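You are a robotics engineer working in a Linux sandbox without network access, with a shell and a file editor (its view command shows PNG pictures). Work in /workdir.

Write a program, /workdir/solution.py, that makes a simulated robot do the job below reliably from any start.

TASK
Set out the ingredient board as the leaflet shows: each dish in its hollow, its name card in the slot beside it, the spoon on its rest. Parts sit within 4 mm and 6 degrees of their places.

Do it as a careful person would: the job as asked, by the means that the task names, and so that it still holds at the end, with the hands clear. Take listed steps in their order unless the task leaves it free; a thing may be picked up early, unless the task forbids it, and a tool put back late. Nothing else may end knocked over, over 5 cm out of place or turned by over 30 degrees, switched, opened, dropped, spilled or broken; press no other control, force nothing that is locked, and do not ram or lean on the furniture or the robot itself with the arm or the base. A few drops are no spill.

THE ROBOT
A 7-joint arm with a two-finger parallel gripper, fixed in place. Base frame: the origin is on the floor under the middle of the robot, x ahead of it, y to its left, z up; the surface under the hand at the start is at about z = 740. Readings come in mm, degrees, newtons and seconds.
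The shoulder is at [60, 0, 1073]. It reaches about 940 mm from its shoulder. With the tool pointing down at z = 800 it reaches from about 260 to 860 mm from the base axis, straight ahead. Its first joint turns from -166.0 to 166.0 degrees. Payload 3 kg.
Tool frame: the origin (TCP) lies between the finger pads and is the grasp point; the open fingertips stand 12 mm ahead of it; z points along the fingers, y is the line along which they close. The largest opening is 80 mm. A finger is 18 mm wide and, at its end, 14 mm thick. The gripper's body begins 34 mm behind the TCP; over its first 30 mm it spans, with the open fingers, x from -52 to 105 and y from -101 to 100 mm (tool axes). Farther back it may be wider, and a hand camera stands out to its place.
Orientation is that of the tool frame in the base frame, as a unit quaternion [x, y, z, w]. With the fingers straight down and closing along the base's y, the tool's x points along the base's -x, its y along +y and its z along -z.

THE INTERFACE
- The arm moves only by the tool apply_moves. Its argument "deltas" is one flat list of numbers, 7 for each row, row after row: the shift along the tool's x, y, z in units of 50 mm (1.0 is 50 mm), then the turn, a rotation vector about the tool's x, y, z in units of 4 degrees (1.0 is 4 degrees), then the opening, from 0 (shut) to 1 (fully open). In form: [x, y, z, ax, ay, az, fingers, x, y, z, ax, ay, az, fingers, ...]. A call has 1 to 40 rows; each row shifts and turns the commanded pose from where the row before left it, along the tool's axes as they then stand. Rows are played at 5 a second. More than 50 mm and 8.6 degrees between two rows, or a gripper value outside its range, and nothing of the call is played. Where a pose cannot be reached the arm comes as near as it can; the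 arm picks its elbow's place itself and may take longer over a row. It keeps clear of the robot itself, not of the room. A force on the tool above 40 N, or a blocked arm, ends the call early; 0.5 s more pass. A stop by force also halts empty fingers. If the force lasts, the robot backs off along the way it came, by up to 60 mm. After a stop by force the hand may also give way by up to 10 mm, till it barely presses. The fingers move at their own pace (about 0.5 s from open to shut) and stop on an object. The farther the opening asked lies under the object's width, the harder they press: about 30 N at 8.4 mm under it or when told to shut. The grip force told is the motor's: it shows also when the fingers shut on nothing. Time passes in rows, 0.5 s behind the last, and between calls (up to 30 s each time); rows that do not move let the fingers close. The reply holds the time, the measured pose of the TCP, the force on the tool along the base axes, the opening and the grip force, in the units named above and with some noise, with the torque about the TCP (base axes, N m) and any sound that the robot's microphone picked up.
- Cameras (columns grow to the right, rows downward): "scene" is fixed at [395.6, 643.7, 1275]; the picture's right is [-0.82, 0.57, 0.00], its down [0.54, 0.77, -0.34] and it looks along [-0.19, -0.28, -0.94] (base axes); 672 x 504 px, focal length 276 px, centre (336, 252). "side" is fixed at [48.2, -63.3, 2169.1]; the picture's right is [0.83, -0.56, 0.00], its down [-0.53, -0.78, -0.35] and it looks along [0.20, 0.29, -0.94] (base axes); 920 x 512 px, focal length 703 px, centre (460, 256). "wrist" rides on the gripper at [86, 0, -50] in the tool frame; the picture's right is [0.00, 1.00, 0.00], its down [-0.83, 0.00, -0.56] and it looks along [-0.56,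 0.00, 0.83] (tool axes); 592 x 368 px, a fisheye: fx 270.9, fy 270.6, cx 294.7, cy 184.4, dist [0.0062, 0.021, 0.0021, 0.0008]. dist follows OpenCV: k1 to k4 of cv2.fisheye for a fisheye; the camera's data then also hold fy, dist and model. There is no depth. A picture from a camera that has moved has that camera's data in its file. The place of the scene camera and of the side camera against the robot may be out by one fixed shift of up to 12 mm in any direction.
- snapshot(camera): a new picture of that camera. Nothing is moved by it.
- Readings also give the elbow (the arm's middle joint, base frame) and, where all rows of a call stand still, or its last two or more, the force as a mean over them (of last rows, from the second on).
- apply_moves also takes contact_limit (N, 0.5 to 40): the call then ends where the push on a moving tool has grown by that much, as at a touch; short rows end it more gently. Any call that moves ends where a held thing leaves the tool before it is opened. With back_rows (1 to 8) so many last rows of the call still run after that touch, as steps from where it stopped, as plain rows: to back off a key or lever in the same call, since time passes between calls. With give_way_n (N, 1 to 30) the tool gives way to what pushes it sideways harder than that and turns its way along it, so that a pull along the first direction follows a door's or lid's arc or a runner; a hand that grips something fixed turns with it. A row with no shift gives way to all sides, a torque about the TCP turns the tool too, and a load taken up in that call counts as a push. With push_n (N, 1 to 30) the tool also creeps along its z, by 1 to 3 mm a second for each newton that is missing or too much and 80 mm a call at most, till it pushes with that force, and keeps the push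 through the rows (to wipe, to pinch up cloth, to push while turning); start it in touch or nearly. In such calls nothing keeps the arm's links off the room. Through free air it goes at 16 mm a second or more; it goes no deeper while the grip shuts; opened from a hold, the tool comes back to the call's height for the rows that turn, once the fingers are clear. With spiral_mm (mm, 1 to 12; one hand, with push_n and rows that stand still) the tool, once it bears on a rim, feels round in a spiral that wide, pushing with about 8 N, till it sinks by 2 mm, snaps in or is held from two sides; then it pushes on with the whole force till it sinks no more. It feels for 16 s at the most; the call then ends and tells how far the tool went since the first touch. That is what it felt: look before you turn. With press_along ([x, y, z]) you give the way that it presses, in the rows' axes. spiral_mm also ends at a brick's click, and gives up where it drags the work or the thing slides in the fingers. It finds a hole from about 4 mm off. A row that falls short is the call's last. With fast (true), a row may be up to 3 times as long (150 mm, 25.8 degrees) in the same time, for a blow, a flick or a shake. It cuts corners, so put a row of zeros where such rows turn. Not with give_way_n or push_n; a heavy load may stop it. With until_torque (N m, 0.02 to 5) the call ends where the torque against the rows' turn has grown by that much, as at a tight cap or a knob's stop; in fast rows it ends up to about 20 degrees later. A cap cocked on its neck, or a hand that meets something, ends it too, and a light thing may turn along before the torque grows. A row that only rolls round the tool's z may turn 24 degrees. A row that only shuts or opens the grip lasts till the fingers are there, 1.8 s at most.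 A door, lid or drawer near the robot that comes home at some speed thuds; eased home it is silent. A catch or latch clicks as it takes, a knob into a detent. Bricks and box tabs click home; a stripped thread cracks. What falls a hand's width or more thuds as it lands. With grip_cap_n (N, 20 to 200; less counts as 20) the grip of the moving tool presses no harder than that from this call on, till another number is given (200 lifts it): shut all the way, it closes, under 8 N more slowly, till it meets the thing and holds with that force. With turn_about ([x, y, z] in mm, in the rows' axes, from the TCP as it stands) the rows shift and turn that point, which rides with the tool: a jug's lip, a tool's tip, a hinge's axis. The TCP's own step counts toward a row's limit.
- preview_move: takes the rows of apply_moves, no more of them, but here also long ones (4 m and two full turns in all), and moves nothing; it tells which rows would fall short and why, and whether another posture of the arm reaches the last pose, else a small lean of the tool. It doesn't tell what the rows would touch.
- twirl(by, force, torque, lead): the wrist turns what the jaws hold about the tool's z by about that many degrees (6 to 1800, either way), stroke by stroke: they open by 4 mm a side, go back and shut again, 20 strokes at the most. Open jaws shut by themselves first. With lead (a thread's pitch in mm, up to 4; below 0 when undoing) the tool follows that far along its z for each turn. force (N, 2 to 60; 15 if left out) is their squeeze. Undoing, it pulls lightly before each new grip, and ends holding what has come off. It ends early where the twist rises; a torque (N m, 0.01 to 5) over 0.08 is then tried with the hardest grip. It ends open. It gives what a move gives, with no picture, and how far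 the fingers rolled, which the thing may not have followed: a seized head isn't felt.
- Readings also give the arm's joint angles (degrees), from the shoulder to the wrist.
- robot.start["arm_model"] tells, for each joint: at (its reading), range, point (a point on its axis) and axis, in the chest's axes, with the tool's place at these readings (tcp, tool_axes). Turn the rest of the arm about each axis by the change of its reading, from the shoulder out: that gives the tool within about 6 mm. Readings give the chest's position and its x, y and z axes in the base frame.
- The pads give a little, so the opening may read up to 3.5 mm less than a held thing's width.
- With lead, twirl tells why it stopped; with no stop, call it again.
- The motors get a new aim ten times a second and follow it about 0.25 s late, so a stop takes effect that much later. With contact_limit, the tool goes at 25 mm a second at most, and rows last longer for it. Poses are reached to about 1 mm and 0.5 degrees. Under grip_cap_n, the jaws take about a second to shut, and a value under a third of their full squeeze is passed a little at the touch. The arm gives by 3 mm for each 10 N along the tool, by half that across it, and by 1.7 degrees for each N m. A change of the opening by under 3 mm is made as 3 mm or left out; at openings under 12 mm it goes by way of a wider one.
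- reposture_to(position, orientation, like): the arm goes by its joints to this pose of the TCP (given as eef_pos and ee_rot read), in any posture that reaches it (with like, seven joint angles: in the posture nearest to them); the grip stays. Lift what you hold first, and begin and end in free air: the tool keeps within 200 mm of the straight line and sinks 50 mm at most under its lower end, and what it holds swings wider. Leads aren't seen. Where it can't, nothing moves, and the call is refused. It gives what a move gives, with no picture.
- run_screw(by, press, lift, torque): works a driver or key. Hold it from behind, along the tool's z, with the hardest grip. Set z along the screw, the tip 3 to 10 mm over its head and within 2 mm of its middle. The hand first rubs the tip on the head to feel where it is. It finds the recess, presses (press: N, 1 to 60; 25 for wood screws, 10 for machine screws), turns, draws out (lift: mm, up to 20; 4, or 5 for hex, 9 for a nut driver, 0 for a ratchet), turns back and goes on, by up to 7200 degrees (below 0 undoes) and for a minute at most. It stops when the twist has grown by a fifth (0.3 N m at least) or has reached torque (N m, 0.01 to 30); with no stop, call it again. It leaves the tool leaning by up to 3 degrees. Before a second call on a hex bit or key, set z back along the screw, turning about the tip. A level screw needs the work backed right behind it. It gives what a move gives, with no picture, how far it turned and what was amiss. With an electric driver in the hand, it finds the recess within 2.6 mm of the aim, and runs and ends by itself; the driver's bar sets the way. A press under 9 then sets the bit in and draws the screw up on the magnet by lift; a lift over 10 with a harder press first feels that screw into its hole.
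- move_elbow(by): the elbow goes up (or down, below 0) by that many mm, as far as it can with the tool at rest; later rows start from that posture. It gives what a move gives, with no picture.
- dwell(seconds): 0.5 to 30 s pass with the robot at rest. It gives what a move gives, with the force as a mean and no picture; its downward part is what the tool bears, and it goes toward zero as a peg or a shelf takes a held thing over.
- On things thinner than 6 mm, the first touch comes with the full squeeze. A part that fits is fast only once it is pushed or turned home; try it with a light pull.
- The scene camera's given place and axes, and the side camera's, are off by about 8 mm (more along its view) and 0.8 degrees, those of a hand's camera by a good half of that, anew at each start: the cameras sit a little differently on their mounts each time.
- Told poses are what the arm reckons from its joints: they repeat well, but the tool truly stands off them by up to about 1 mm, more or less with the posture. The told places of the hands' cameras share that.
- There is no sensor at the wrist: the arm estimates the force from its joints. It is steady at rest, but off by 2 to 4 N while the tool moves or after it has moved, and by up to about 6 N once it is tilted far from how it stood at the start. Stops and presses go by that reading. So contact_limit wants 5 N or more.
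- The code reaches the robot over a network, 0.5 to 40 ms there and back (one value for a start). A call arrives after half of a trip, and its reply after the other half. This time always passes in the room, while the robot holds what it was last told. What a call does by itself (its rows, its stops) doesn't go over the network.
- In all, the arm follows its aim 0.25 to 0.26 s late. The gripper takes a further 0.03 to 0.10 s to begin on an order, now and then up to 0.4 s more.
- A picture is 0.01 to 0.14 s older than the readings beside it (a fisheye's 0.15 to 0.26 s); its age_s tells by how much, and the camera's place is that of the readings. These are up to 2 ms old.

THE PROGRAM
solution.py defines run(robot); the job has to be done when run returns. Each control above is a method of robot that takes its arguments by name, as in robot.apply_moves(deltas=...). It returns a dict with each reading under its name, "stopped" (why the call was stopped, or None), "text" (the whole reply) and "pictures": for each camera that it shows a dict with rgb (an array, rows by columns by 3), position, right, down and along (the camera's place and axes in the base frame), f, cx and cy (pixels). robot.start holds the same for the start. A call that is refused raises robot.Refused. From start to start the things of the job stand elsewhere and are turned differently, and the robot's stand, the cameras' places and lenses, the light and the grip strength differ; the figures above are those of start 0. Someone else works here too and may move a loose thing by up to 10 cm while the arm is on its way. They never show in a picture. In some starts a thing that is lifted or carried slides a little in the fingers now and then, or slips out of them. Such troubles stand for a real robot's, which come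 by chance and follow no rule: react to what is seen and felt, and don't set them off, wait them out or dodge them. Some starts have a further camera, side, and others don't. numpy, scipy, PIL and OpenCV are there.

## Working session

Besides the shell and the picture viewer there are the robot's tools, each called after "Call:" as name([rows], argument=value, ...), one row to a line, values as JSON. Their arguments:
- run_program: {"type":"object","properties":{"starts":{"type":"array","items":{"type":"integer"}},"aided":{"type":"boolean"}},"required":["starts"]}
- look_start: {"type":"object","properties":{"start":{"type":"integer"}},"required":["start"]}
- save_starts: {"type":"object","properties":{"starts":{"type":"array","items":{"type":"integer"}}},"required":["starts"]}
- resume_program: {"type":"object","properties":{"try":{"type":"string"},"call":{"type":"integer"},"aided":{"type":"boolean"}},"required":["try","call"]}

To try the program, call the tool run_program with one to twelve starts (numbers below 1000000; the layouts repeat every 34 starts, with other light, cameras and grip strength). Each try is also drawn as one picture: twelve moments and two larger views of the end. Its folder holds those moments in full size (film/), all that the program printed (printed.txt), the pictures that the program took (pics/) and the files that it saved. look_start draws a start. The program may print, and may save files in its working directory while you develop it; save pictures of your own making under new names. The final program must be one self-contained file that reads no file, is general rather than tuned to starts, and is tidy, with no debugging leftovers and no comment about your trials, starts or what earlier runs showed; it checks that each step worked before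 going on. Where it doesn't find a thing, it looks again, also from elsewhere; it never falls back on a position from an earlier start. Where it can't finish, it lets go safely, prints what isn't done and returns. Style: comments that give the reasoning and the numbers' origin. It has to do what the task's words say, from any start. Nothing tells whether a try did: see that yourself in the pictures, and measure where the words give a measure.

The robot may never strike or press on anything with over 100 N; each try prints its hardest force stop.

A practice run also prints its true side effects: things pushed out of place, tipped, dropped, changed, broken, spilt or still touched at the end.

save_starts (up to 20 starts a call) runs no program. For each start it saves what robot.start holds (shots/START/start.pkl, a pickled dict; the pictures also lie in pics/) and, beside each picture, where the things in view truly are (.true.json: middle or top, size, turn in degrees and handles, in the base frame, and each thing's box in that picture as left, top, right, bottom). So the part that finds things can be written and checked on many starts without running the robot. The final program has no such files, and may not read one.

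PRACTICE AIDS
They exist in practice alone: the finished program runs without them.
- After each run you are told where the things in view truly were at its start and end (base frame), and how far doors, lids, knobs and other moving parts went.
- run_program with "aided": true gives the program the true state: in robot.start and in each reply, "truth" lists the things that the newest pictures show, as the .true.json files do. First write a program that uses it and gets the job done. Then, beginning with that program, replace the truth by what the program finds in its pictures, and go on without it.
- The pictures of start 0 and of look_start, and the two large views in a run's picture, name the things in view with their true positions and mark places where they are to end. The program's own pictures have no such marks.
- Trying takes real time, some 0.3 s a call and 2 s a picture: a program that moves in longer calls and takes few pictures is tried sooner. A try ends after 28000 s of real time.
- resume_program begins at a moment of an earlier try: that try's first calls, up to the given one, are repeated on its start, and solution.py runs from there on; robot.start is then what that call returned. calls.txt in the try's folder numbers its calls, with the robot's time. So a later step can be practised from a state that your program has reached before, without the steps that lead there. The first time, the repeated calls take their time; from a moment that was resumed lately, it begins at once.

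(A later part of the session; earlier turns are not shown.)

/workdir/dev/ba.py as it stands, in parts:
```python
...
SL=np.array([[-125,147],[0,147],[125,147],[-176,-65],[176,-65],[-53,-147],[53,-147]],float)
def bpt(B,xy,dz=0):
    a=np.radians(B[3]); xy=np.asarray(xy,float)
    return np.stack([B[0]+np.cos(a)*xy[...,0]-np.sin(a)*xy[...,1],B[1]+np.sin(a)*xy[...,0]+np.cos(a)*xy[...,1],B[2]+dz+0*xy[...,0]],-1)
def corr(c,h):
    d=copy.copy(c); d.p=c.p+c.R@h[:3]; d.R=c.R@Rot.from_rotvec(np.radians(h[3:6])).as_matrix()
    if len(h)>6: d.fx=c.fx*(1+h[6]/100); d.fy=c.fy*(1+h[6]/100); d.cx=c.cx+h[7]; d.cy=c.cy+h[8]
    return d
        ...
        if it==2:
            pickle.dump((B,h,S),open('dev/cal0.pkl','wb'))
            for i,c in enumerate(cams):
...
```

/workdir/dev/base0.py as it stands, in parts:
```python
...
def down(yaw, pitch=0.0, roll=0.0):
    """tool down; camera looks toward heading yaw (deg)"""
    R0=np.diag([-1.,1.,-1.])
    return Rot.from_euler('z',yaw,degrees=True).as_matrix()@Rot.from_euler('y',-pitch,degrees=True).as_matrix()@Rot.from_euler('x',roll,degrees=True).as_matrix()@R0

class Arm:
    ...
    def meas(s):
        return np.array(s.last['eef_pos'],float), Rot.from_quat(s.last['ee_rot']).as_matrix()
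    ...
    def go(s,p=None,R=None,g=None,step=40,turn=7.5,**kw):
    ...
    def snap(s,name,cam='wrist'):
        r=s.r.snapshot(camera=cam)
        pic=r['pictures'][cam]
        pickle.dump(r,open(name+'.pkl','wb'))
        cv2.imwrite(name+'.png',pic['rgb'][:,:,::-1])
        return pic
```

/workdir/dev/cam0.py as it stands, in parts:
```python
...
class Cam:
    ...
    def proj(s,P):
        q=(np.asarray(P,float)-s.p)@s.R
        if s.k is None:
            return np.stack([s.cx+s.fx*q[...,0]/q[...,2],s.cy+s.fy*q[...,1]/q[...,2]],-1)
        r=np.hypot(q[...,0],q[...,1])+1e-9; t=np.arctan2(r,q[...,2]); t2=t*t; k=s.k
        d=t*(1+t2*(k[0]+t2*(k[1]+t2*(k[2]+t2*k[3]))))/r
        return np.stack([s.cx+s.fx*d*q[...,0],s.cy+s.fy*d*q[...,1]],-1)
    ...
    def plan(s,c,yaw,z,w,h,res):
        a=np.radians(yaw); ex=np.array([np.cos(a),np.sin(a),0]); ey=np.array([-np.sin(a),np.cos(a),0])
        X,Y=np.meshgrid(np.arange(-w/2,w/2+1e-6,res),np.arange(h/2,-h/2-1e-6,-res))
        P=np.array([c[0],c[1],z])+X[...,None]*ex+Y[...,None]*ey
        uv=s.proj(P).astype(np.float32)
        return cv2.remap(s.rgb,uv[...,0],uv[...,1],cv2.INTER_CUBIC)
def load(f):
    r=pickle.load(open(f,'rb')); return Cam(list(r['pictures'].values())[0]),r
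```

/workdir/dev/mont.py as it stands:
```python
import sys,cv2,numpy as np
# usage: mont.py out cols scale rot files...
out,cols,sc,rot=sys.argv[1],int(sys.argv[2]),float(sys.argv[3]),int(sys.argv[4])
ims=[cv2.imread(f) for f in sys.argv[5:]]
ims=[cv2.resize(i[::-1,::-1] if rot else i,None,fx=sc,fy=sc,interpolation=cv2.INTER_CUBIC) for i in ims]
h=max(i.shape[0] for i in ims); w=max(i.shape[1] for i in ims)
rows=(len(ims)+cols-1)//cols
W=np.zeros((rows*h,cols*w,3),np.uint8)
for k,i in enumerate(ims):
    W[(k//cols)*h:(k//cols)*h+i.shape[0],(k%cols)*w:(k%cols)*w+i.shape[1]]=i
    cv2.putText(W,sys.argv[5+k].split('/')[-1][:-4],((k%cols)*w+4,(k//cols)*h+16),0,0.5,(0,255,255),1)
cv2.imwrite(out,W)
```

View /workdir/v/a.png

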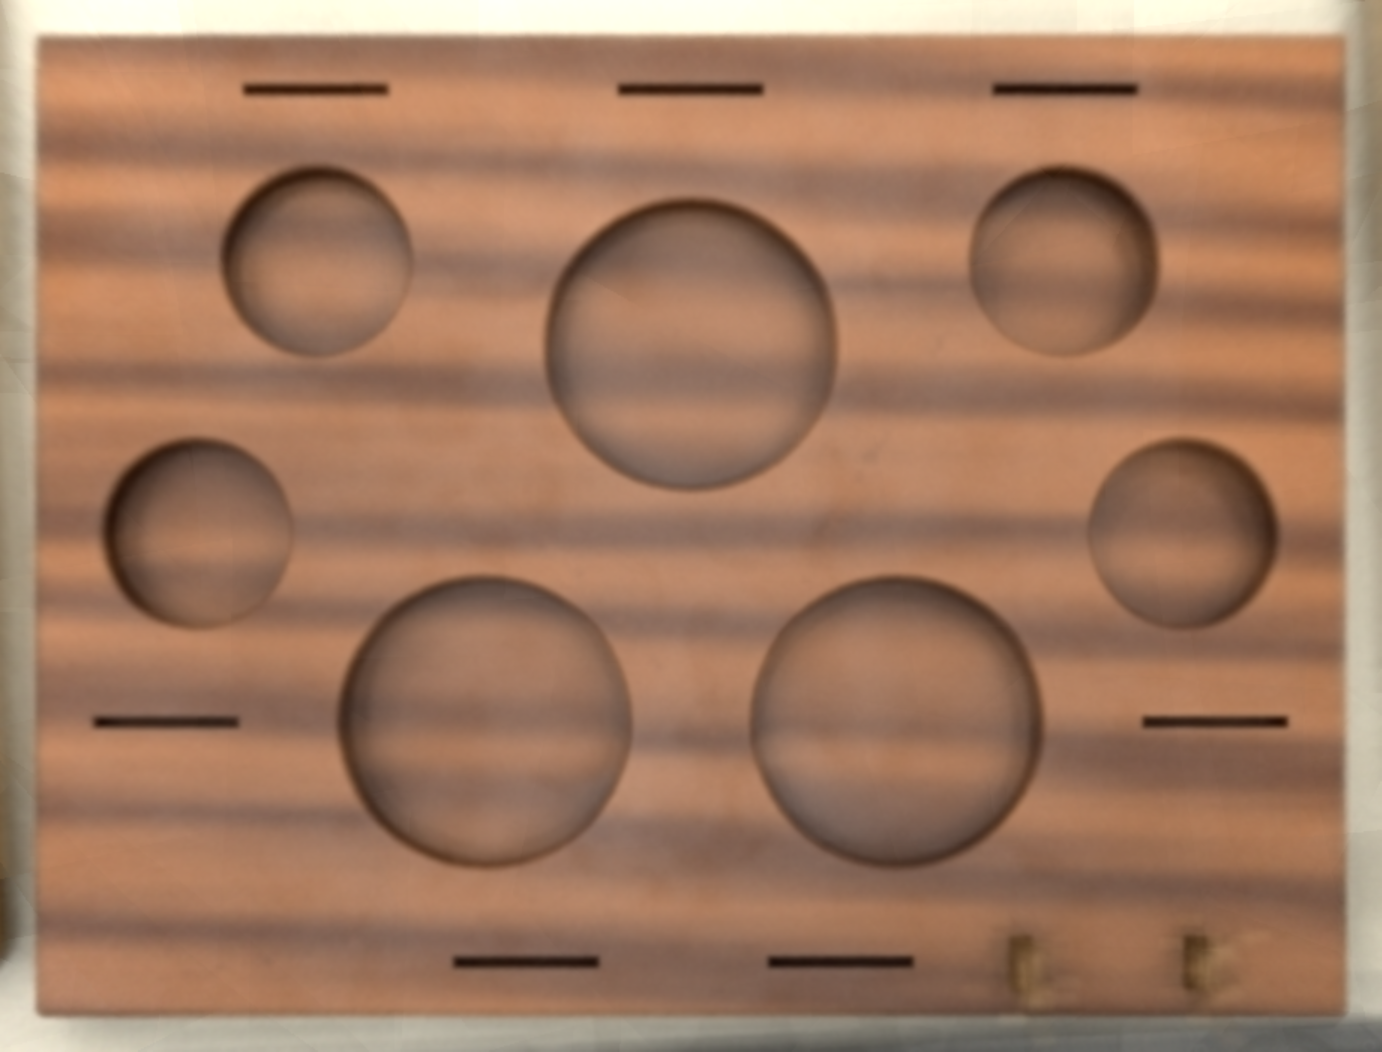

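```bash
cd /workdir; cat > dev/t3.py <<'EOF'
import sys; sys.path.insert(0,'dev')
from ba import *
B,h,S=pickle.load(open('dev/cal0.pkl','rb'))
B[:2]=bpt(B,[0.7,0])[:2]
def grid(im,res,w,hh,st=10):
    im=np.clip(im*1.4,0,255).astype(np.uint8).copy()
    for x in np.arange(-(w//2//st)*st,w/2,st):
        X=int(round((x+w/2)/res)); cv2.line(im,(X,0),(X,12 if x else 40),(0,255,255),1); cv2.putText(im,'%d'%x,(X-8,24),0,0.35,(255,255,0),1)
    for y in np.arange(-(hh//2//st)*st,hh/2,st):
        Y=int(round((hh/2-y)/res)); cv2.line(im,(0,Y),(12 if y else 40,Y),(0,255,255),1)
    return im
rows=[]
for n in ['005_start0/d5','005_start0/d6','004_start0/s1']:
    c=corr(load(f'runs/{n}.pkl')[0],h); rows.append(grid(c.plan([105,560],45,757,150,40,0.16),0.16,150,40))
L=np.vstack(rows); rows=[]
for n,z in [('005_start0/b20',773),('005_start0/b19',773),('005_start0/b20',768)]:
    c=corr(load(f'runs/{n}.pkl')[0],h); rows.append(grid(c.plan(bpt(B,[150,-146]),B[3],z,150,40,0.16),0.16,150,40))
top=np.hstack([L,np.vstack(rows)])
# dish profiles: vertical plane through the axis, facing the camera
def prof(n,c0,R,z1):
    c=corr(load(f'runs/{n}.pkl')[0],h); im=c.rgb.copy(); sc=4
    im=cv2.resize(im,None,fx=sc,fy=sc,interpolation=cv2.INTER_CUBIC)
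    a=np.linspace(0,2*np.pi,100)
    for r,z in R:
        uv=(c.proj(np.stack([c0[0]+r*np.cos(a),c0[1]+r*np.sin(a),z+0*a],-1))+0.5)*sc-0.5
        for p in uv[::2]: cv2.circle(im,tuple(int(round(x)) for x in p),1,(0,255,255),-1)
    u,v=(c.proj(np.array([*c0,770.]))*sc).astype(int)
    im=np.pad(im,((400,400),(400,400),(0,0)))
    return im[v+400-250:v+400+250,u+400-313:u+400+313][::-1,::-1]
bot=np.hstack([prof('005_start0/d4',(185,647),[(38,785.5),(29,754),(20,744)],0),prof('005_start0/d1',(23,688),[(60,797.5),(46,754),(32,744)],0),prof('005_start0/d1',(185,647),[(38,785.5),(29,754),(20,744)],0)])
W=min(top.shape[1],bot.shape[1])
cv2.imwrite('v/a.png',np.vstack([top[:,:W],bot[:,:W]])[:,:,::-1])
EOF
python3 dev/t3.py 2>&1 | grep -v Warn
```

```text
(no output)
```

View /workdir/v/a.png

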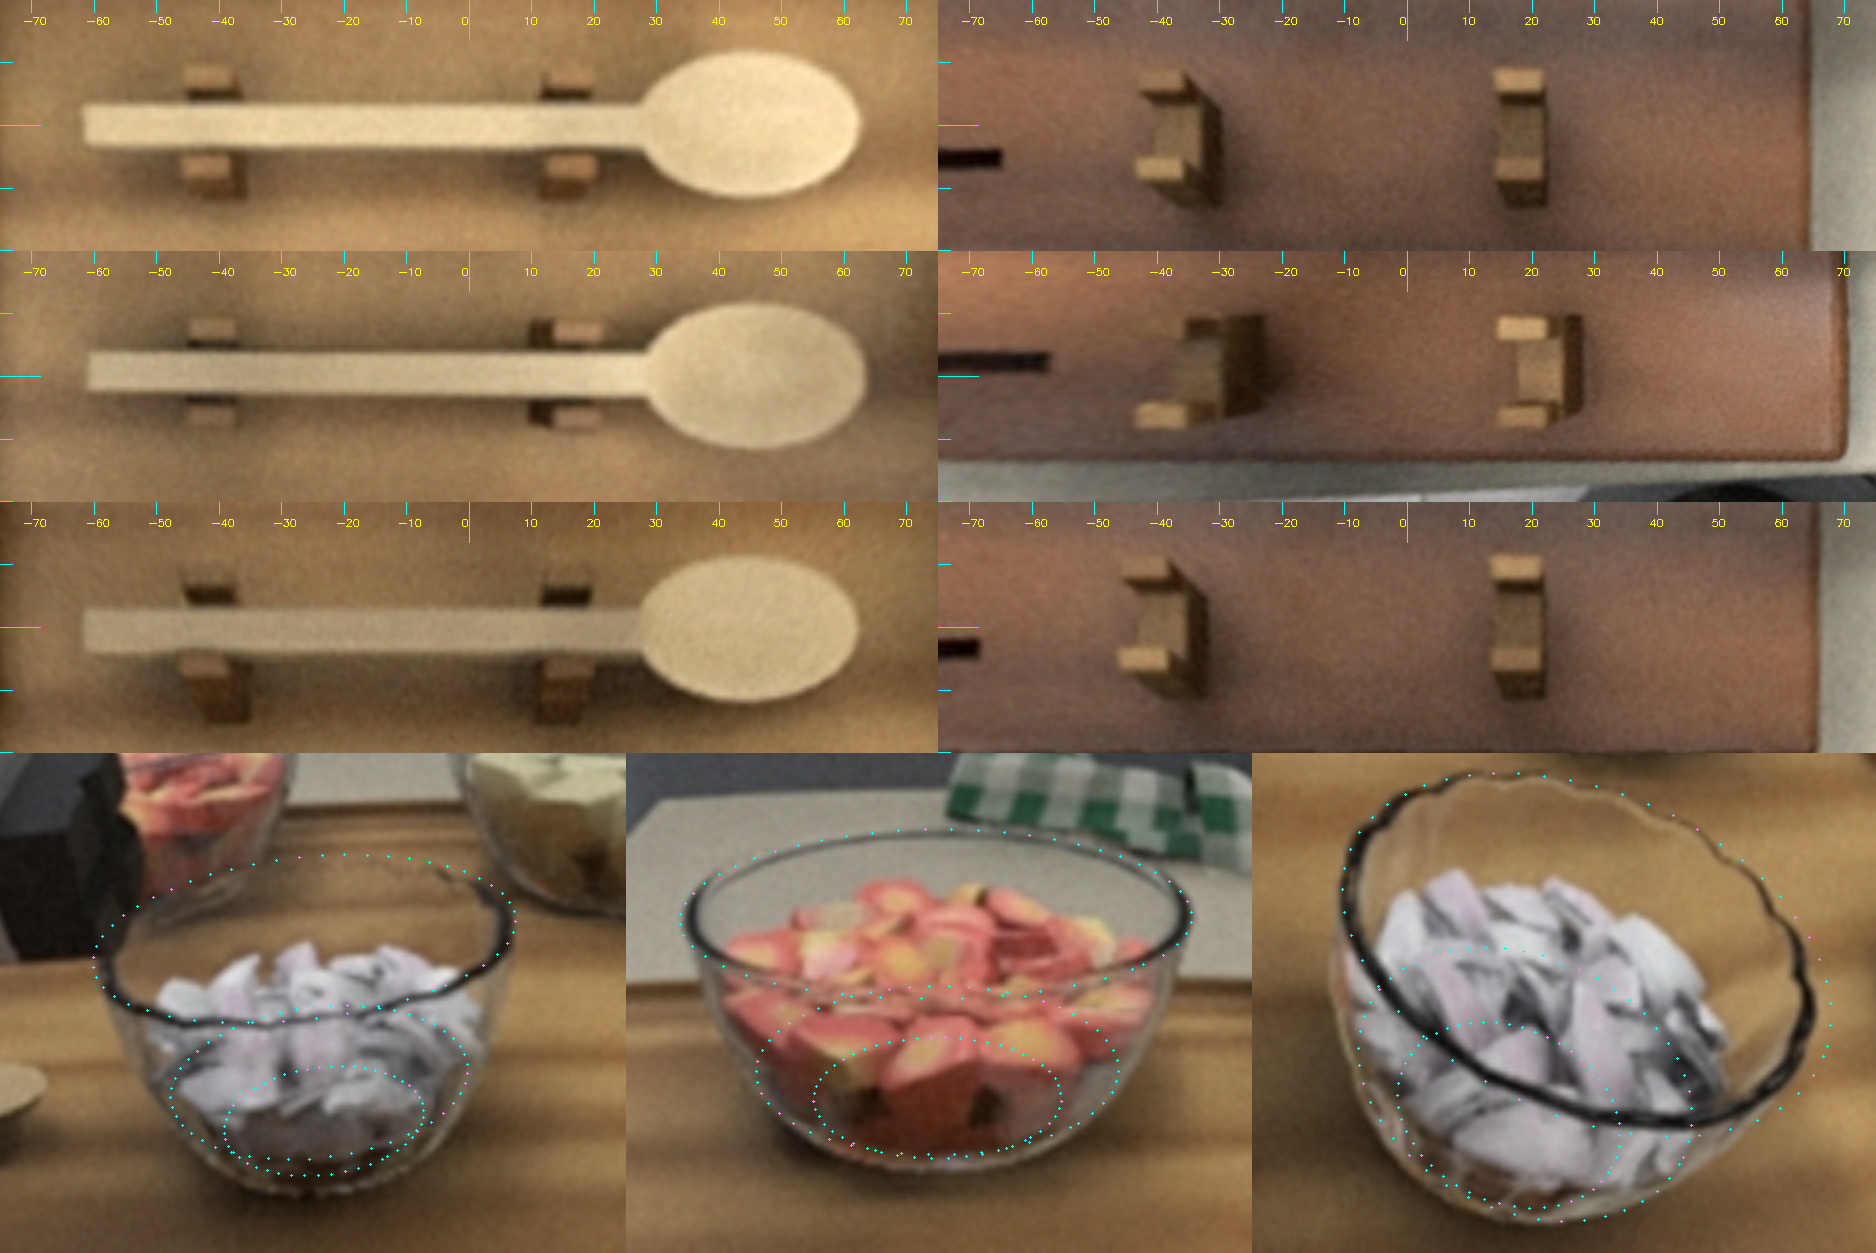

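```bash
cd /workdir; cat > dev/truth.py <<'EOF'
import json,pickle,numpy as np
def truth(s):
    T={}
    for c in ['scene','side','wrist']:
        try:
            for t in json.load(open(f'/workdir/shots/{s}/pics/000_{c}.true.json'))['things']: T[t['name']]=t
        except FileNotFoundError: pass
    return T
def start(s): return pickle.load(open(f'/workdir/shots/{s}/start.pkl','rb'))
EOF
cat > dev/t4.py <<'EOF'
import sys; sys.path.insert(0,'dev')
from truth import *
from ba import bpt,SL
for s in range(34):
    T=truth(s); b=T['ingredient board']; B=[*b['centre'],b['yaw']]
    d=lambda p: int(np.hypot(p[0]-60,p[1]))
    D=[(n,t) for n,t in T.items() if 'dish' in n]
    gap=min((np.hypot(*(np.array(a['centre'])-c['centre'])[:2])-a['size'][0]/2-c['size'][0]/2,n[:4],m[:4]) for n,a in D for m,c in D if n<m)
    print(s,' '.join('%s %d'%(n[:4],d(t['centre'])) for n,t in sorted(D)),'| cards',d(T['ginger name card']['centre']),d(T['onion name card']['centre']),'slots',min(d(p) for p in bpt(B,SL)),max(d(p) for p in bpt(B,SL)),'rest',d(bpt(B,[152,-146])),'spoon',d(T['pointing spoon']['centre']),'gap %d %s %s'%gap)
EOF
python3 dev/t4.py
```

```text
0 carr 688 chil 765 fenu 731 ging 542 onio 658 pota 808 toma 600 | cards 454 705 slots 336 664 rest 339 spoon 561 gap 36 fenu toma
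1 carr 685 chil 791 fenu 802 ging 581 onio 697 pota 818 toma 681 | cards 525 775 slots 424 735 rest 440 spoon 592 gap 30 chil onio
2 carr 671 chil 735 fenu 739 ging 507 onio 664 pota 811 toma 653 | cards 462 715 slots 391 710 rest 402 spoon 574 gap 13 chil onio
3 carr 615 chil 737 fenu 833 ging 657 onio 649 pota 765 toma 730 | cards 559 797 slots 397 712 rest 444 spoon 540 gap 29 fenu toma
4 carr 610 chil 760 fenu 818 ging 649 onio 662 pota 780 toma 715 | cards 543 783 slots 381 679 rest 685 spoon 555 gap 29 fenu toma
5 carr 663 chil 783 fenu 800 ging 591 onio 677 pota 801 toma 693 | cards 523 769 slots 404 718 rest 419 spoon 574 gap 29 fenu toma
6 carr 608 chil 771 fenu 781 ging 562 onio 675 pota 784 toma 675 | cards 504 750 slots 400 703 rest 424 spoon 570 gap 30 fenu toma
7 carr 653 chil 803 fenu 868 ging 680 onio 704 pota 805 toma 766 | cards 593 835 slots 459 761 rest 483 spoon 597 gap 22 ging toma
8 carr 553 chil 696 fenu 816 ging 623 onio 578 pota 697 toma 692 | cards 547 769 slots 400 699 rest 695 spoon 471 gap 41 fenu toma
9 carr 462 chil 646 fenu 785 ging 658 onio 537 pota 626 toma 691 | cards 517 734 slots 298 629 rest 385 spoon 427 gap 30 fenu toma
10 carr 601 chil 687 fenu 716 ging 540 onio 597 pota 727 toma 615 | cards 442 678 slots 310 617 rest 350 spoon 502 gap 29 fenu toma
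11 carr 598 chil 796 fenu 897 ging 697 onio 674 pota 758 toma 794 | cards 622 856 slots 494 821 rest 561 spoon 563 gap 30 fenu toma
12 carr 673 chil 799 fenu 772 ging 599 onio 706 pota 808 toma 661 | cards 495 751 slots 433 750 rest 444 spoon 604 gap 30 fenu toma
13 carr 650 chil 745 fenu 731 ging 520 onio 657 pota 795 toma 623 | cards 454 706 slots 350 672 rest 361 spoon 563 gap 29 ging toma
14 carr 618 chil 751 fenu 827 ging 646 onio 640 pota 780 toma 724 | cards 551 790 slots 437 750 rest 479 spoon 535 gap 24 ging toma
15 carr 648 chil 774 fenu 800 ging 608 onio 679 pota 772 toma 693 | cards 523 769 slots 442 744 rest 466 spoon 581 gap 22 chil onio
16 carr 707 chil 801 fenu 753 ging 516 onio 711 pota 855 toma 631 | cards 476 739 slots 406 732 rest 408 spoon 613 gap 28 fenu toma
17 carr 637 chil 756 fenu 800 ging 626 onio 667 pota 784 toma 693 | cards 523 769 slots 437 735 rest 754 spoon 558 gap 14 chil onio
18 carr 639 chil 775 fenu 809 ging 590 onio 678 pota 803 toma 712 | cards 533 783 slots 417 723 rest 439 spoon 577 gap 43 onio pota
19 carr 692 chil 817 fenu 775 ging 577 onio 704 pota 848 toma 665 | cards 498 753 slots 413 734 rest 421 spoon 600 gap 29 fenu toma
20 carr 705 chil 738 fenu 663 ging 492 onio 654 pota 788 toma 542 | cards 386 642 slots 315 647 rest 317 spoon 566 gap 30 chil onio
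21 carr 650 chil 786 fenu 868 ging 680 onio 686 pota 812 toma 783 | cards 593 835 slots 446 757 rest 485 spoon 577 gap 30 ging toma
22 carr 613 chil 723 fenu 757 ging 574 onio 629 pota 745 toma 654 | cards 482 723 slots 374 680 rest 398 spoon 526 gap 29 fenu toma
23 carr 685 chil 767 fenu 731 ging 524 onio 659 pota 790 toma 623 | cards 454 706 slots 344 661 rest 359 spoon 567 gap 29 fenu toma
24 carr 641 chil 766 fenu 827 ging 658 onio 670 pota 794 toma 715 | cards 551 790 slots 402 716 rest 448 spoon 565 gap 26 fenu toma
25 carr 683 chil 800 fenu 824 ging 601 onio 705 pota 826 toma 697 | cards 547 797 slots 448 761 rest 462 spoon 600 gap 31 chil onio
26 carr 554 chil 707 fenu 868 ging 668 onio 605 pota 716 toma 761 | cards 600 818 slots 424 755 rest 505 spoon 493 gap 31 chil onio
27 carr 578 chil 711 fenu 786 ging 624 onio 614 pota 715 toma 670 | cards 513 744 slots 358 661 rest 387 spoon 508 gap 31 chil onio
28 carr 622 chil 798 fenu 868 ging 675 onio 699 pota 842 toma 763 | cards 593 835 slots 497 809 rest 536 spoon 590 gap 21 ging toma
29 carr 518 chil 662 fenu 777 ging 586 onio 565 pota 689 toma 710 | cards 512 725 slots 322 648 rest 396 spoon 462 gap 31 chil onio
30 carr 570 chil 695 fenu 789 ging 594 onio 603 pota 734 toma 688 | cards 515 751 slots 399 716 rest 451 spoon 503 gap 30 chil onio
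31 carr 652 chil 783 fenu 816 ging 596 onio 690 pota 814 toma 708 | cards 539 787 slots 447 759 rest 461 spoon 588 gap 30 fenu toma
32 carr 594 chil 705 fenu 786 ging 650 onio 608 pota 728 toma 686 | cards 513 744 slots 361 658 rest 669 spoon 502 gap 25 ging toma
33 carr 607 chil 767 fenu 800 ging 627 onio 674 pota 798 toma 722 | cards 523 769 slots 402 712 rest 421 spoon 571 gap 30 chil onio
```

```bash
cd /workdir; cat dev/base0.py > solution.py; cat >> solution.py <<'EOF'

def run(robot):
    T={t['name']:t for t in robot.start['truth']}
    a=Arm(robot)
    def tr(n):
        r=robot.snapshot(camera='wrist')
        for t in r['truth']:
            if t['name']==n: print('   ',n,t['centre'],t['yaw'],t['tilt'],t['foot_top_z'],'| eef',r['eef_pos'],'w',r['gripper_width'],r['gripper_force'],'F',r['force'],r['torque'])
    def rim(n,az,lean,depth,tag):
        t=T[n]; c=np.array(t['centre']); r=t['size'][0]/2; top=t['foot_top_z'][1]
        e=np.array([np.cos(np.radians(az)),np.sin(np.radians(az)),0])
        R=down(az+90+0,0,0)
        # lean so that the fingers point toward the dish's middle
        R=Rot.from_rotvec(np.radians(lean)*np.cross([0,0,-1],-e)).as_matrix()@R
        p=c+e*(r-1.5); p[2]=top
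        z=R[:,2]
        a.go([*(p-60*z)[:2],900],R,0.3); a.go(p-30*z)
        a.go(p+depth*z,contact_limit=6); print(n,az,lean,'stopped',a.last['stopped'],'depth',(np.array(a.last['eef_pos'])-p)@z)
        tr(n); q=a.p.copy()
        a.go(g=0); a.go(); tr(n)
        a.go(q+[0,0,30],step=10); tr(n); a.snap(tag)
        a.go(); a.go(); tr(n)
        a.go(q+[0,0,-3],contact_limit=6); print(a.last['stopped']); tr(n)
        a.go(g=0.3); a.go(); a.go(a.p-40*z); tr(n); a.go([*a.p[:2],900])
        for t in robot.snapshot(camera='wrist')['truth']: T[t['name']]=t
    rim('carrot portion dish',-90,0,3,'e0')
    rim('carrot portion dish',-90,13,3,'e1')
    rim('carrot portion dish',-90,13,12,'e2')
    rim('onion portion dish',-45,0,3,'e3')
    rim('onion portion dish',-45,10,3,'e4')
    rim('onion portion dish',-45,10,12,'e5')
EOF
```

```text
(no output)
```

Call:
run_program(starts=[0], aided=true)

```text
start 0: the program crashed; ended at 5 s after 4 calls; force stops 0; side effects: none; picture: runs/006_start0/film.png
truly, at the start (base frame, mm): ingredient board middle [355.0, 391.0, 756.0], turned -48.0 degrees; pointing spoon middle [105.0, 560.0, 754.0], turned 45.0 degrees; potato portion dish middle [134.0, 805.0, 771.0], turned -134.0 degrees; potato name card middle [534.0, 142.0, 765.0], turned -45.0 degrees; tomato portion dish middle [646.0, 132.0, 765.0], turned -29.0 degrees; tomato name card middle [664.0, 272.0, 765.0], turned -45.0 degrees; chilli portion dish middle [274.0, 735.0, 765.0], turned -102.0 degrees; chilli name card middle [599.0, 207.0, 765.0], turned -45.0 degrees; ginger portion dish middle [602.0, -14.0, 765.0], turned -147.0 degrees; ginger name card middle [501.0, 110.0, 765.0], turned -45.0 degrees; onion portion dish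 middle [185.0, 647.0, 765.0], turned -45.0 degrees; onion name card middle [696.0, 305.0, 765.0], turned -45.0 degrees; fenugreek portion dish middle [766.0, 193.0, 771.0], turned -45.0 degrees; fenugreek name card middle [631.0, 240.0, 765.0], turned -45.0 degrees; carrot portion dish middle [23.0, 688.0, 771.0], turned -25.0 degrees; carrot name card middle [566.0, 175.0, 765.0], turned -45.0 degrees
truly, at the end (base frame, mm): ingredient board middle [355.0, 391.0, 756.0], turned -48.0 degrees; pointing spoon middle [105.0, 560.0, 754.0], turned 45.0 degrees; potato portion dish middle [134.0, 805.0, 771.0], turned -134.0 degrees; potato name card middle [534.0, 142.0, 765.0], turned -45.0 degrees; tomato portion dish middle [646.0, 132.0, 765.0], turned -29.0 degrees; tomato name card middle [664.0, 272.0, 765.0], turned -45.0 degrees; chilli portion dish middle [274.0, 735.0, 765.0], turned -102.0 degrees; chilli name card middle [599.0, 207.0, 765.0], turned -45.0 degrees; ginger portion dish middle [602.0, -14.0, 765.0], turned -147.0 degrees; ginger name card middle [501.0, 110.0, 765.0], turned -45.0 degrees; onion portion dish middle [185.0, 647.0, 765.0], turned -45.0 degrees; onion name card middle [696.0, 305.0, 765.0], turned -45.0 degrees; fenugreek portion dish middle [766.0, 193.0, 771.0], turned -45.0 degrees; fenugreek name card middle [631.0, 240.0, 765.0], turned -45.0 degrees; carrot portion dish middle [23.0, 688.0, 771.0], turned -25.0 degrees; carrot name card middle [566.0, 175.0, 765.0], turned -45.0 degrees
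carrot portion dish -90 0 stopped None depth 3.2000000000000455
Traceback (most recent call last):
  File "solution.py", line 67, in run
    rim('carrot portion dish',-90,0,3,'e0')
    ~~~^^^^^^^^^^^^^^^^^^^^^^^^^^^^^^^^^^^^
  File "solution.py", line 60, in rim
    tr(n); q=a.p.copy()
    ~~^^^
  File "solution.py", line 49, in tr
    if t['name']==n: print('   ',n,t['centre'],t['yaw'],t['tilt'],t['foot_top_z'],'| eef',r['eef_pos'],'w',r['gripper_width'],r['gripper_force'],'F',r['force'],r['torque'])
                                                                                          ~^^^^^^^^^^^
KeyError: 'eef_pos'
```

```bash
cd /workdir; sed -i "s/r\['eef_pos'\],'w',r\['gripper_width'\],r\['gripper_force'\],'F',r\['force'\],r\['torque'\]/a.last['eef_pos'],'w',a.last['gripper_width'],a.last['gripper_force'],'F',a.last['force'],a.last['torque']/" solution.py; python3 -c "
import pickle; r=pickle.load(open('runs/005_start0/b00.pkl','rb')); print(r.keys(), r['text'])"
```

```text
dict_keys(['stopped', 'text', 'taken', 'truth', 'pictures']) taken
```

Call:
run_program(starts=[0], aided=true)

```text
start 0: the program ran to its end; ended at 91 s after 126 calls; force stops 0; side effects: none; picture: runs/007_start0/film.png
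truly, at the start (base frame, mm): ingredient board middle [355.0, 391.0, 756.0], turned -48.0 degrees; pointing spoon middle [105.0, 560.0, 754.0], turned 45.0 degrees; potato portion dish middle [134.0, 805.0, 771.0], turned -134.0 degrees; potato name card middle [534.0, 142.0, 765.0], turned -45.0 degrees; tomato portion dish middle [646.0, 132.0, 765.0], turned -29.0 degrees; tomato name card middle [664.0, 272.0, 765.0], turned -45.0 degrees; chilli portion dish middle [274.0, 735.0, 765.0], turned -102.0 degrees; chilli name card middle [599.0, 207.0, 765.0], turned -45.0 degrees; ginger portion dish middle [602.0, -14.0, 765.0], turned -147.0 degrees; ginger name card middle [501.0, 110.0, 765.0], turned -45.0 degrees; onion portion dish middle [185.0, 647.0, 765.0], turned -45.0 degrees; onion name card middle [696.0, 305.0, 765.0], turned -45.0 degrees; fenugreek portion dish middle [766.0, 193.0, 771.0], turned -45.0 degrees; fenugreek name card middle [631.0, 240.0, 765.0], turned -45.0 degrees; carrot portion dish middle [23.0, 688.0, 771.0], turned -25.0 degrees; carrot name card middle [566.0, 175.0, 765.0], turned -45.0 degrees
truly, at the end (base frame, mm): ingredient board middle [355.0, 391.0, 756.0], turned -48.0 degrees; pointing spoon middle [105.0, 560.0, 754.0], turned 45.0 degrees; potato portion dish middle [134.0, 805.0, 771.0], turned -134.0 degrees; potato name card middle [534.0, 142.0, 765.0], turned -45.0 degrees; tomato portion dish middle [646.0, 132.0, 765.0], turned -29.0 degrees; tomato name card middle [664.0, 272.0, 765.0], turned -45.0 degrees; chilli portion dish middle [274.0, 736.0, 765.0], turned -102.0 degrees; chilli name card middle [599.0, 207.0, 765.0], turned -45.0 degrees; ginger portion dish middle [602.0, -14.0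, 765.0], turned -147.0 degrees; ginger name card middle [501.0, 110.0, 765.0], turned -45.0 degrees; onion portion dish middle [189.0, 643.0, 765.0], turned -45.0 degrees; onion name card middle [696.0, 305.0, 765.0], turned -45.0 degrees; fenugreek portion dish middle [766.0, 193.0, 771.0], turned -45.0 degrees; fenugreek name card middle [631.0, 240.0, 765.0], turned -45.0 degrees; carrot portion dish middle [24.0, 684.0, 771.0], turned -25.0 degrees; carrot name card middle [566.0, 175.0, 765.0], turned -45.0 degrees
.6, 0.0] [0.06, -0.07, 0.09]
    onion portion dish [189.0, 643.0, 765.0] -46.0 0 [744.0, 786.0] | eef [209.8, 622.3, 830.8] w 24.6 0.1 F [1.6, -1.1, -0.8] [0.08, -0.03, 0.05]
onion portion dish -45 10 stopped None depth 2.4392685575285653
    onion portion dish [189.0, 643.0, 765.0] -46.0 0 [744.0, 786.0] | eef [213.9, 617.7, 783.7] w 24.6 0.1 F [1.2, 0.4, 1.0] [-0.03, 0.15, 0.22]
    onion portion dish [189.0, 643.0, 765.0] -45.0 1 [744.0, 787.0] | eef [214.0, 618.0, 782.9] w 4.3 30.3 F [1.5, 0.2, 0.8] [-0.04, 0.13, 0.2]
    onion portion dish [189.0, 642.0, 795.0] -45.0 1 [773.0, 817.0] | eef [214.1, 617.0, 812.7] w 4.3 29.7 F [1.0, 0.5, -1.9] [-0.08, 0.05, 0.02]
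    onion portion dish [189.0, 642.0, 796.0] -45.0 1 [774.0, 818.0] | eef [214.0, 617.3, 813.3] w 4.3 29.9 F [1.5, 0.0, -2.1] [0.02, 0.12, 0.04]
stopped in row 1: the force on the tool changed by as much as was asked; the commanded pose now lies on the row's line, as far along as the tool got
    onion portion dish [189.0, 643.0, 765.0] -45.0 1 [744.0, 787.0] | eef [213.9, 617.9, 782.9] w 4.3 29.6 F [2.0, -1.7, 0.2] [0.13, 0.08, 0.19]
    onion portion dish [189.0, 643.0, 765.0] -45.0 0 [744.0, 786.0] | eef [219.1, 613.1, 822.3] w 24.6 0.1 F [-0.5, -0.7, -1.0] [0.11, -0.12, 0.05]
onion portion dish -45 10 stopped stopped in row 2: the force on the tool changed by as much as was asked; the commanded pose now lies on the row's line, as far along as the tool got depth 9.025201722313508
    onion portion dish [189.0, 644.0, 765.0] -45.0 0 [744.0, 786.0] | eef [214.0, 617.7, 777.0] w 24.6 0.0 F [-1.6, -1.5, 1.5] [0.12, -0.33, 0.19]
    onion portion dish [189.0, 643.0, 766.0] -45.0 2 [743.0, 788.0] | eef [213.8, 617.8, 778.1] w 4.7 30.0 F [-1.8, -1.1, 2.7] [0.01, -0.19, 0.03]
    onion portion dish [189.0, 643.0, 794.0] -45.0 2 [772.0, 816.0] | eef [214.0, 618.2, 806.9] w 4.7 29.9 F [-0.6, -0.5, -1.8] [0.07, -0.23, 0.09]
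    onion portion dish [189.0, 643.0, 794.0] -45.0 2 [772.0, 816.0] | eef [213.9, 618.1, 806.7] w 4.7 30.2 F [-0.5, -0.3, -1.6] [0.03, -0.31, 0.15]
stopped in row 1: the force on the tool changed by as much as was asked; the commanded pose now lies on the row's line, as far along as the tool got
    onion portion dish [189.0, 642.0, 766.0] -45.0 2 [743.0, 788.0] | eef [213.8, 617.7, 778.4] w 4.7 29.9 F [0.7, -2.9, 1.6] [0.13, -0.03, 0.13]
    onion portion dish [189.0, 643.0, 765.0] -45.0 0 [744.0, 786.0] | eef [218.5, 612.3, 817.2] w 24.6 0.1 F [1.1, -0.4, -2.2] [0.03, 0.04, 0.16]
```

```bash
cd /workdir; cut -c1-200 runs/007_start0/printed.txt | grep -v "^stopped" | sed 's/portion dish//' | head -30; cd runs/007_start0; python3 ../../dev/mont.py ../../v/a.png 2 1.3 1 e0.png e1.png e3.png e4.png
```

```text
carrot  -90 0 stopped None depth 3.2000000000000455
    carrot  [23.0, 688.0, 771.0] -25.0 0 [744.0, 798.0] | eef [22.6, 629.7, 794.8] w 24.6 0.2 F [-0.1, -1.2, 0.0] [0.13, -0.15, 0.12]
    carrot  [23.0, 687.0, 772.0] -25.0 1 [743.0, 800.0] | eef [22.6, 630.4, 796.9] w 5.9 30.2 F [0.3, -1.3, 1.9] [0.6, -0.09, 0.02]
    carrot  [23.0, 681.0, 792.0] -25.0 10 [751.0, 832.0] | eef [23.1, 628.6, 824.5] w 4.3 30.3 F [-0.4, -2.5, -3.4] [0.06, -0.08, -0.09]
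    carrot  [23.0, 681.0, 792.0] -25.0 10 [751.0, 832.0] | eef [22.9, 629.0, 824.9] w 4.3 29.7 F [-0.6, -2.5, -3.8] [0.07, -0.07, -0.09]
    carrot  [23.0, 682.0, 777.0] -25.0 10 [737.0, 817.0] | eef [22.9, 629.2, 810.1] w 4.3 29.6 F [-1.4, -1.7, -3.3] [-0.04, -0.2, -0.02]
    carrot  [23.0, 679.0, 771.0] -25.0 0 [744.0, 798.0] | eef [22.9, 629.3, 850.3] w 24.2 0.0 F [0.1, -2.1, -0.6] [0.17, -0.11, -0.01]
carrot  -90 13 stopped None depth 3.1030710378307873
    carrot  [23.0, 679.0, 771.0] -25.0 0 [744.0, 798.0] | eef [22.7, 621.3, 795.0] w 24.2 0.1 F [0.5, -1.9, 0.0] [0.24, -0.08, 0.13]
    carrot  [24.0, 681.0, 773.0] -25.0 3 [742.0, 804.0] | eef [23.4, 622.0, 794.5] w 4.3 29.7 F [0.4, -2.2, 0.2] [0.02, -0.08, 0.14]
    carrot  [24.0, 680.0, 804.0] -25.0 3 [773.0, 834.0] | eef [23.5, 621.5, 824.9] w 4.3 30.6 F [-0.3, -1.0, -2.4] [-0.06, -0.08, -0.03]
    carrot  [24.0, 680.0, 804.0] -25.0 3 [773.0, 834.0] | eef [23.4, 621.7, 824.8] w 4.3 30.3 F [-0.2, -1.1, -2.6] [-0.06, -0.07, -0.01]
    carrot  [24.0, 680.0, 773.0] -25.0 3 [742.0, 804.0] | eef [23.0, 621.8, 794.4] w 4.3 29.9 F [-0.4, 0.4, -2.4] [-0.23, -0.1, 0.15]
    carrot  [24.0, 682.0, 771.0] -25.0 0 [744.0, 798.0] | eef [23.3, 612.1, 831.8] w 24.2 0.1 F [-1.0, -1.5, 0.0] [0.13, -0.22, 0.03]
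carrot  -90 13 stopped stopped in row 2: the force on the tool changed by as much as was asked; the commanded pose now lies on the row's line, as far along as the tool got depth 10.9955939
    carrot  [24.0, 682.0, 771.0] -25.0 0 [744.0, 798.0] | eef [23.8, 625.6, 787.2] w 24.2 0.2 F [0.6, -1.4, 0.8] [0.13, -0.1, 0.1]
    carrot  [24.0, 683.0, 773.0] -25.0 3 [741.0, 805.0] | eef [23.6, 625.6, 788.5] w 4.3 30.1 F [0.3, -2.4, 3.3] [0.08, -0.04, 0.03]
    carrot  [25.0, 683.0, 801.0] -25.0 3 [770.0, 833.0] | eef [24.5, 624.9, 817.1] w 4.3 29.9 F [1.4, -0.9, -3.7] [-0.09, 0.1, 0.04]
    carrot  [25.0, 683.0, 802.0] -25.0 4 [770.0, 834.0] | eef [24.5, 624.9, 817.1] w 4.3 29.7 F [1.2, -0.2, -3.7] [-0.12, 0.05, 0.06]
    carrot  [24.0, 683.0, 773.0] -25.0 4 [741.0, 805.0] | eef [23.6, 625.1, 788.5] w 4.3 30.2 F [0.6, -1.3, -1.9] [-0.14, 0.0, 0.11]
    carrot  [24.0, 684.0, 771.0] -25.0 0 [744.0, 798.0] | eef [24.4, 616.7, 827.5] w 24.2 0.2 F [-0.9, -0.4, -1.8] [0.12, -0.21, 0.01]
onion  -45 0 stopped None depth 2.2999999999999545
    onion  [184.0, 647.0, 765.0] -45.0 0 [744.0, 786.0] | eef [209.8, 622.4, 783.7] w 24.2 0.0 F [-0.8, -0.6, 0.7] [-0.04, -0.23, 0.15]
    onion  [186.0, 648.0, 766.0] -46.0 3 [743.0, 789.0] | eef [209.8, 623.8, 786.9] w 5.1 29.9 F [-2.7, 1.8, 5.0] [0.03, -0.04, 0.11]
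    onion  [187.0, 645.0, 791.0] -46.0 8 [764.0, 817.0] | eef [210.7, 622.1, 814.1] w 4.3 30.5 F [-0.7, -0.7, -2.2] [-0.01, -0.15, 0.08]
    onion  [187.0, 645.0, 790.0] -46.0 8 [764.0, 817.0] | eef [210.7, 622.2, 813.9] w 4.3 29.8 F [-0.6, -0.6, -2.0] [-0.02, -0.1, 0.05]
    onion  [187.0, 645.0, 768.0] -46.0 8 [742.0, 794.0] | eef [210.7, 622.6, 791.0] w 4.3 29.5 F [0.0, -0.6, 0.0] [0.06, -0.07, 0.09]
    onion  [189.0, 643.0, 765.0] -46.0 0 [744.0, 786.0] | eef [209.8, 622.3, 830.8] w 24.6 0.1 F [1.6, -1.1, -0.8] [0.08, -0.03, 0.05]
onion  -45 10 stopped None depth 2.4392685575285653
    onion  [189.0, 643.0, 765.0] -46.0 0 [744.0, 786.0] | eef [213.9, 617.7, 783.7] w 24.6 0.1 F [1.2, 0.4, 1.0] [-0.03, 0.15, 0.22]
```

View /workdir/v/a.png

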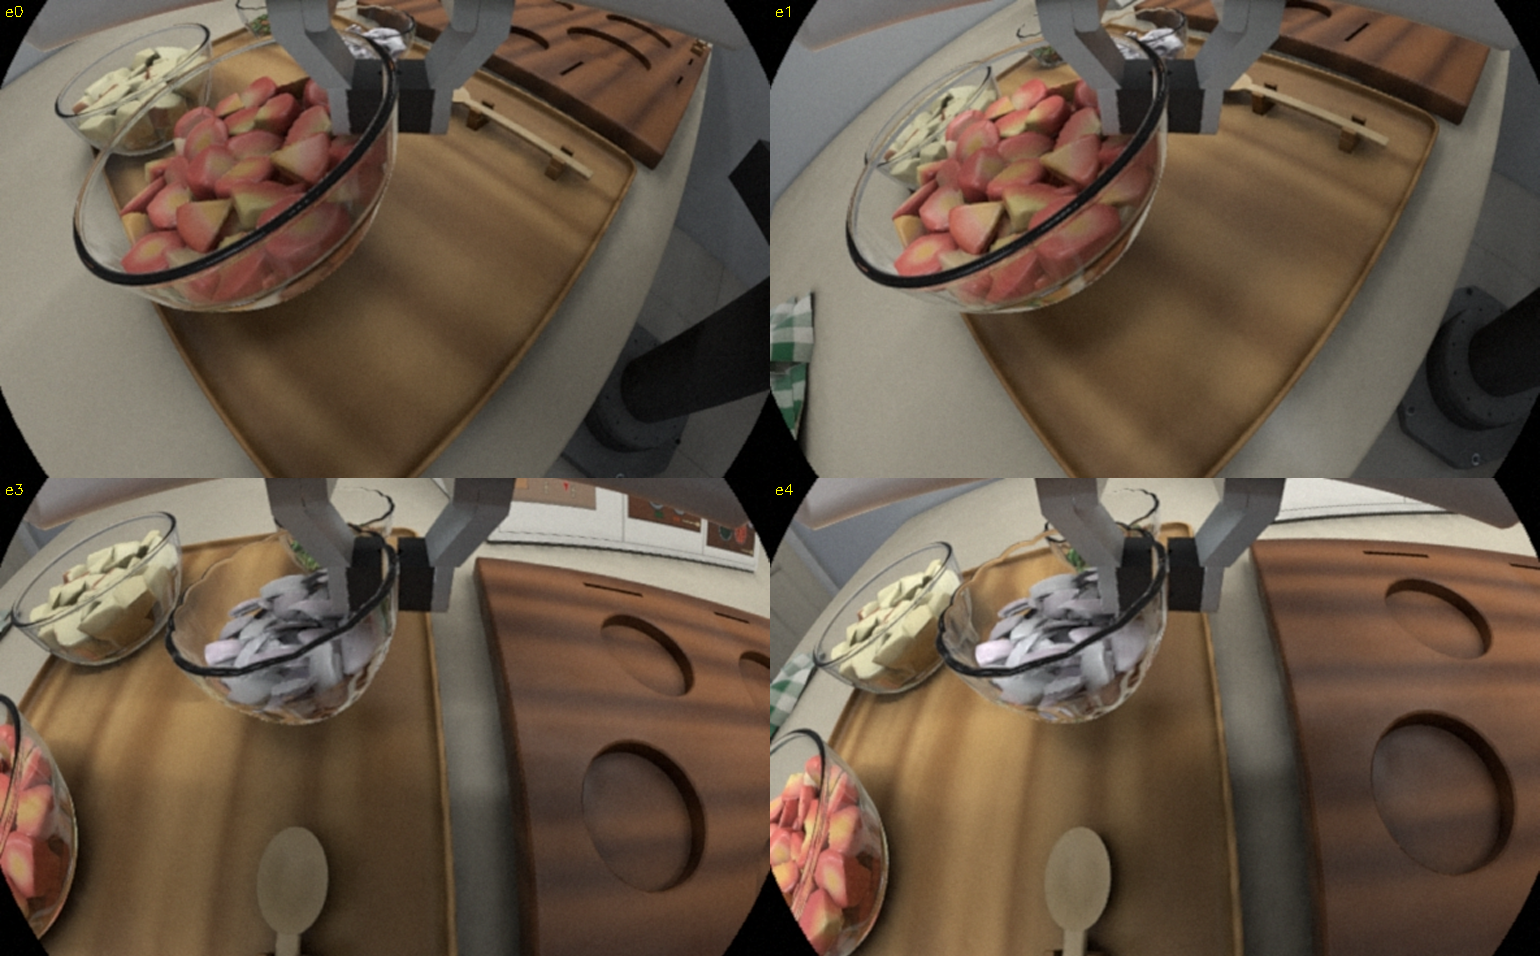

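```bash
cd /workdir; cat dev/base0.py > solution.py; cat >> solution.py <<'EOF'

def run(robot):
    T={t['name']:t for t in robot.start['truth']}
    a=Arm(robot)
    B=[354.64,391.0,757.4,-47.79]
    ex=np.array([np.cos(np.radians(B[3])),np.sin(np.radians(B[3])),0]); ey=np.array([-ex[1],ex[0],0])
    def bp(x,y,z): return np.array([B[0],B[1],z])+x*ex+y*ey
    def tr(n):
        r=robot.snapshot(camera='wrist')
        for t in r['truth']:
            if t['name']==n: print('   ',n[:6],t['centre'],t['yaw'],t['tilt'],t['foot_top_z'],'| eef',a.last['eef_pos'],'w',a.last['gripper_width'],a.last['gripper_force'],'F',a.last['force'])
    def fine(p,R,v=False):
        a.go(p,R)
        for i in range(4):
            mp,mR=a.meas(); e=p-mp; er=Rot.from_matrix(R@mR.T).as_rotvec()
            if v: print('     fine',e.round(2),np.degrees(er).round(2))
            if np.abs(e).max()<0.15 and np.degrees(np.abs(er)).max()<0.15: break
            a.go(a.p+e,Rot.from_rotvec(er).as_matrix()@a.R)
    n='ginger name card'; c=np.array(T[n]['centre']); R=down(-45+180-180,0,0)
    R=down(-45+180)
    R=down(-45)
    a.go([c[0],c[1],900],R,0.25); fine(np.array([c[0],c[1],810]),R,True); a.snap('k0')
    a.go(a.p+[0,0,-26],contact_limit=6); tr(n); a.go(g=0); a.go(); tr(n); a.snap('k1')
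    zc=a.last['eef_pos'][2]-744
    a.go(a.p+[0,0,25],step=10); tr(n); a.go(a.p+[0,0,60]); a.snap('k2')
    R=down(B[3])
    a.go(bp(175,-65.5,870),R); fine(bp(175,-65.5,757.4+zc+15),R,True); a.snap('k3')
    for dx,dy in [(0,0),(0,.4),(0,-.4),(0,.8),(0,-.8),(0,1.2),(0,-1.2),(1,0),(-1,0),(2,0),(-2,0),(0,0)]:
        fine(bp(175+dx,-65.5+dy,757.4+zc+3),R)
        if dx==0 and dy==0: a.snap('k4')
        e0=a.meas()[0]-bp(175,-65.5,757.4+zc); q=a.p.copy()
        a.go(a.p+[0,0,-22],step=3,contact_limit=6)
        e=a.meas()[0]-bp(175,-65.5,757.4+zc)
        print(dx,dy,'start',np.round([e0@ex,e0@ey],2),'end',np.round([e@ex,e@ey,e[2]],2),a.last['force'],a.last['stopped'] is not None)
        if dx==0 and dy==0: tr(n)
        last=a.p.copy()
        a.go(q,step=10)
    a.go(last,step=3,contact_limit=6)
    a.go(g=0.25); a.go(); a.go(a.p+[0,0,50]); tr(n); a.snap('k5')
    for dz in [0]:
        for r_ in [780,790,795,800,805]:
            p=np.array([60+r_*np.cos(0.4),r_*np.sin(0.4),784.]); 
            Rr=down(-45); rv=Rot.from_matrix(a.R.T@Rr).as_rotvec()
            print(r_,robot.preview_move(deltas=[*map(float,a.R.T@(p-a.p)/50),*map(float,np.degrees(rv)/4),0.25]))
EOF
```

```text
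(no output)
```

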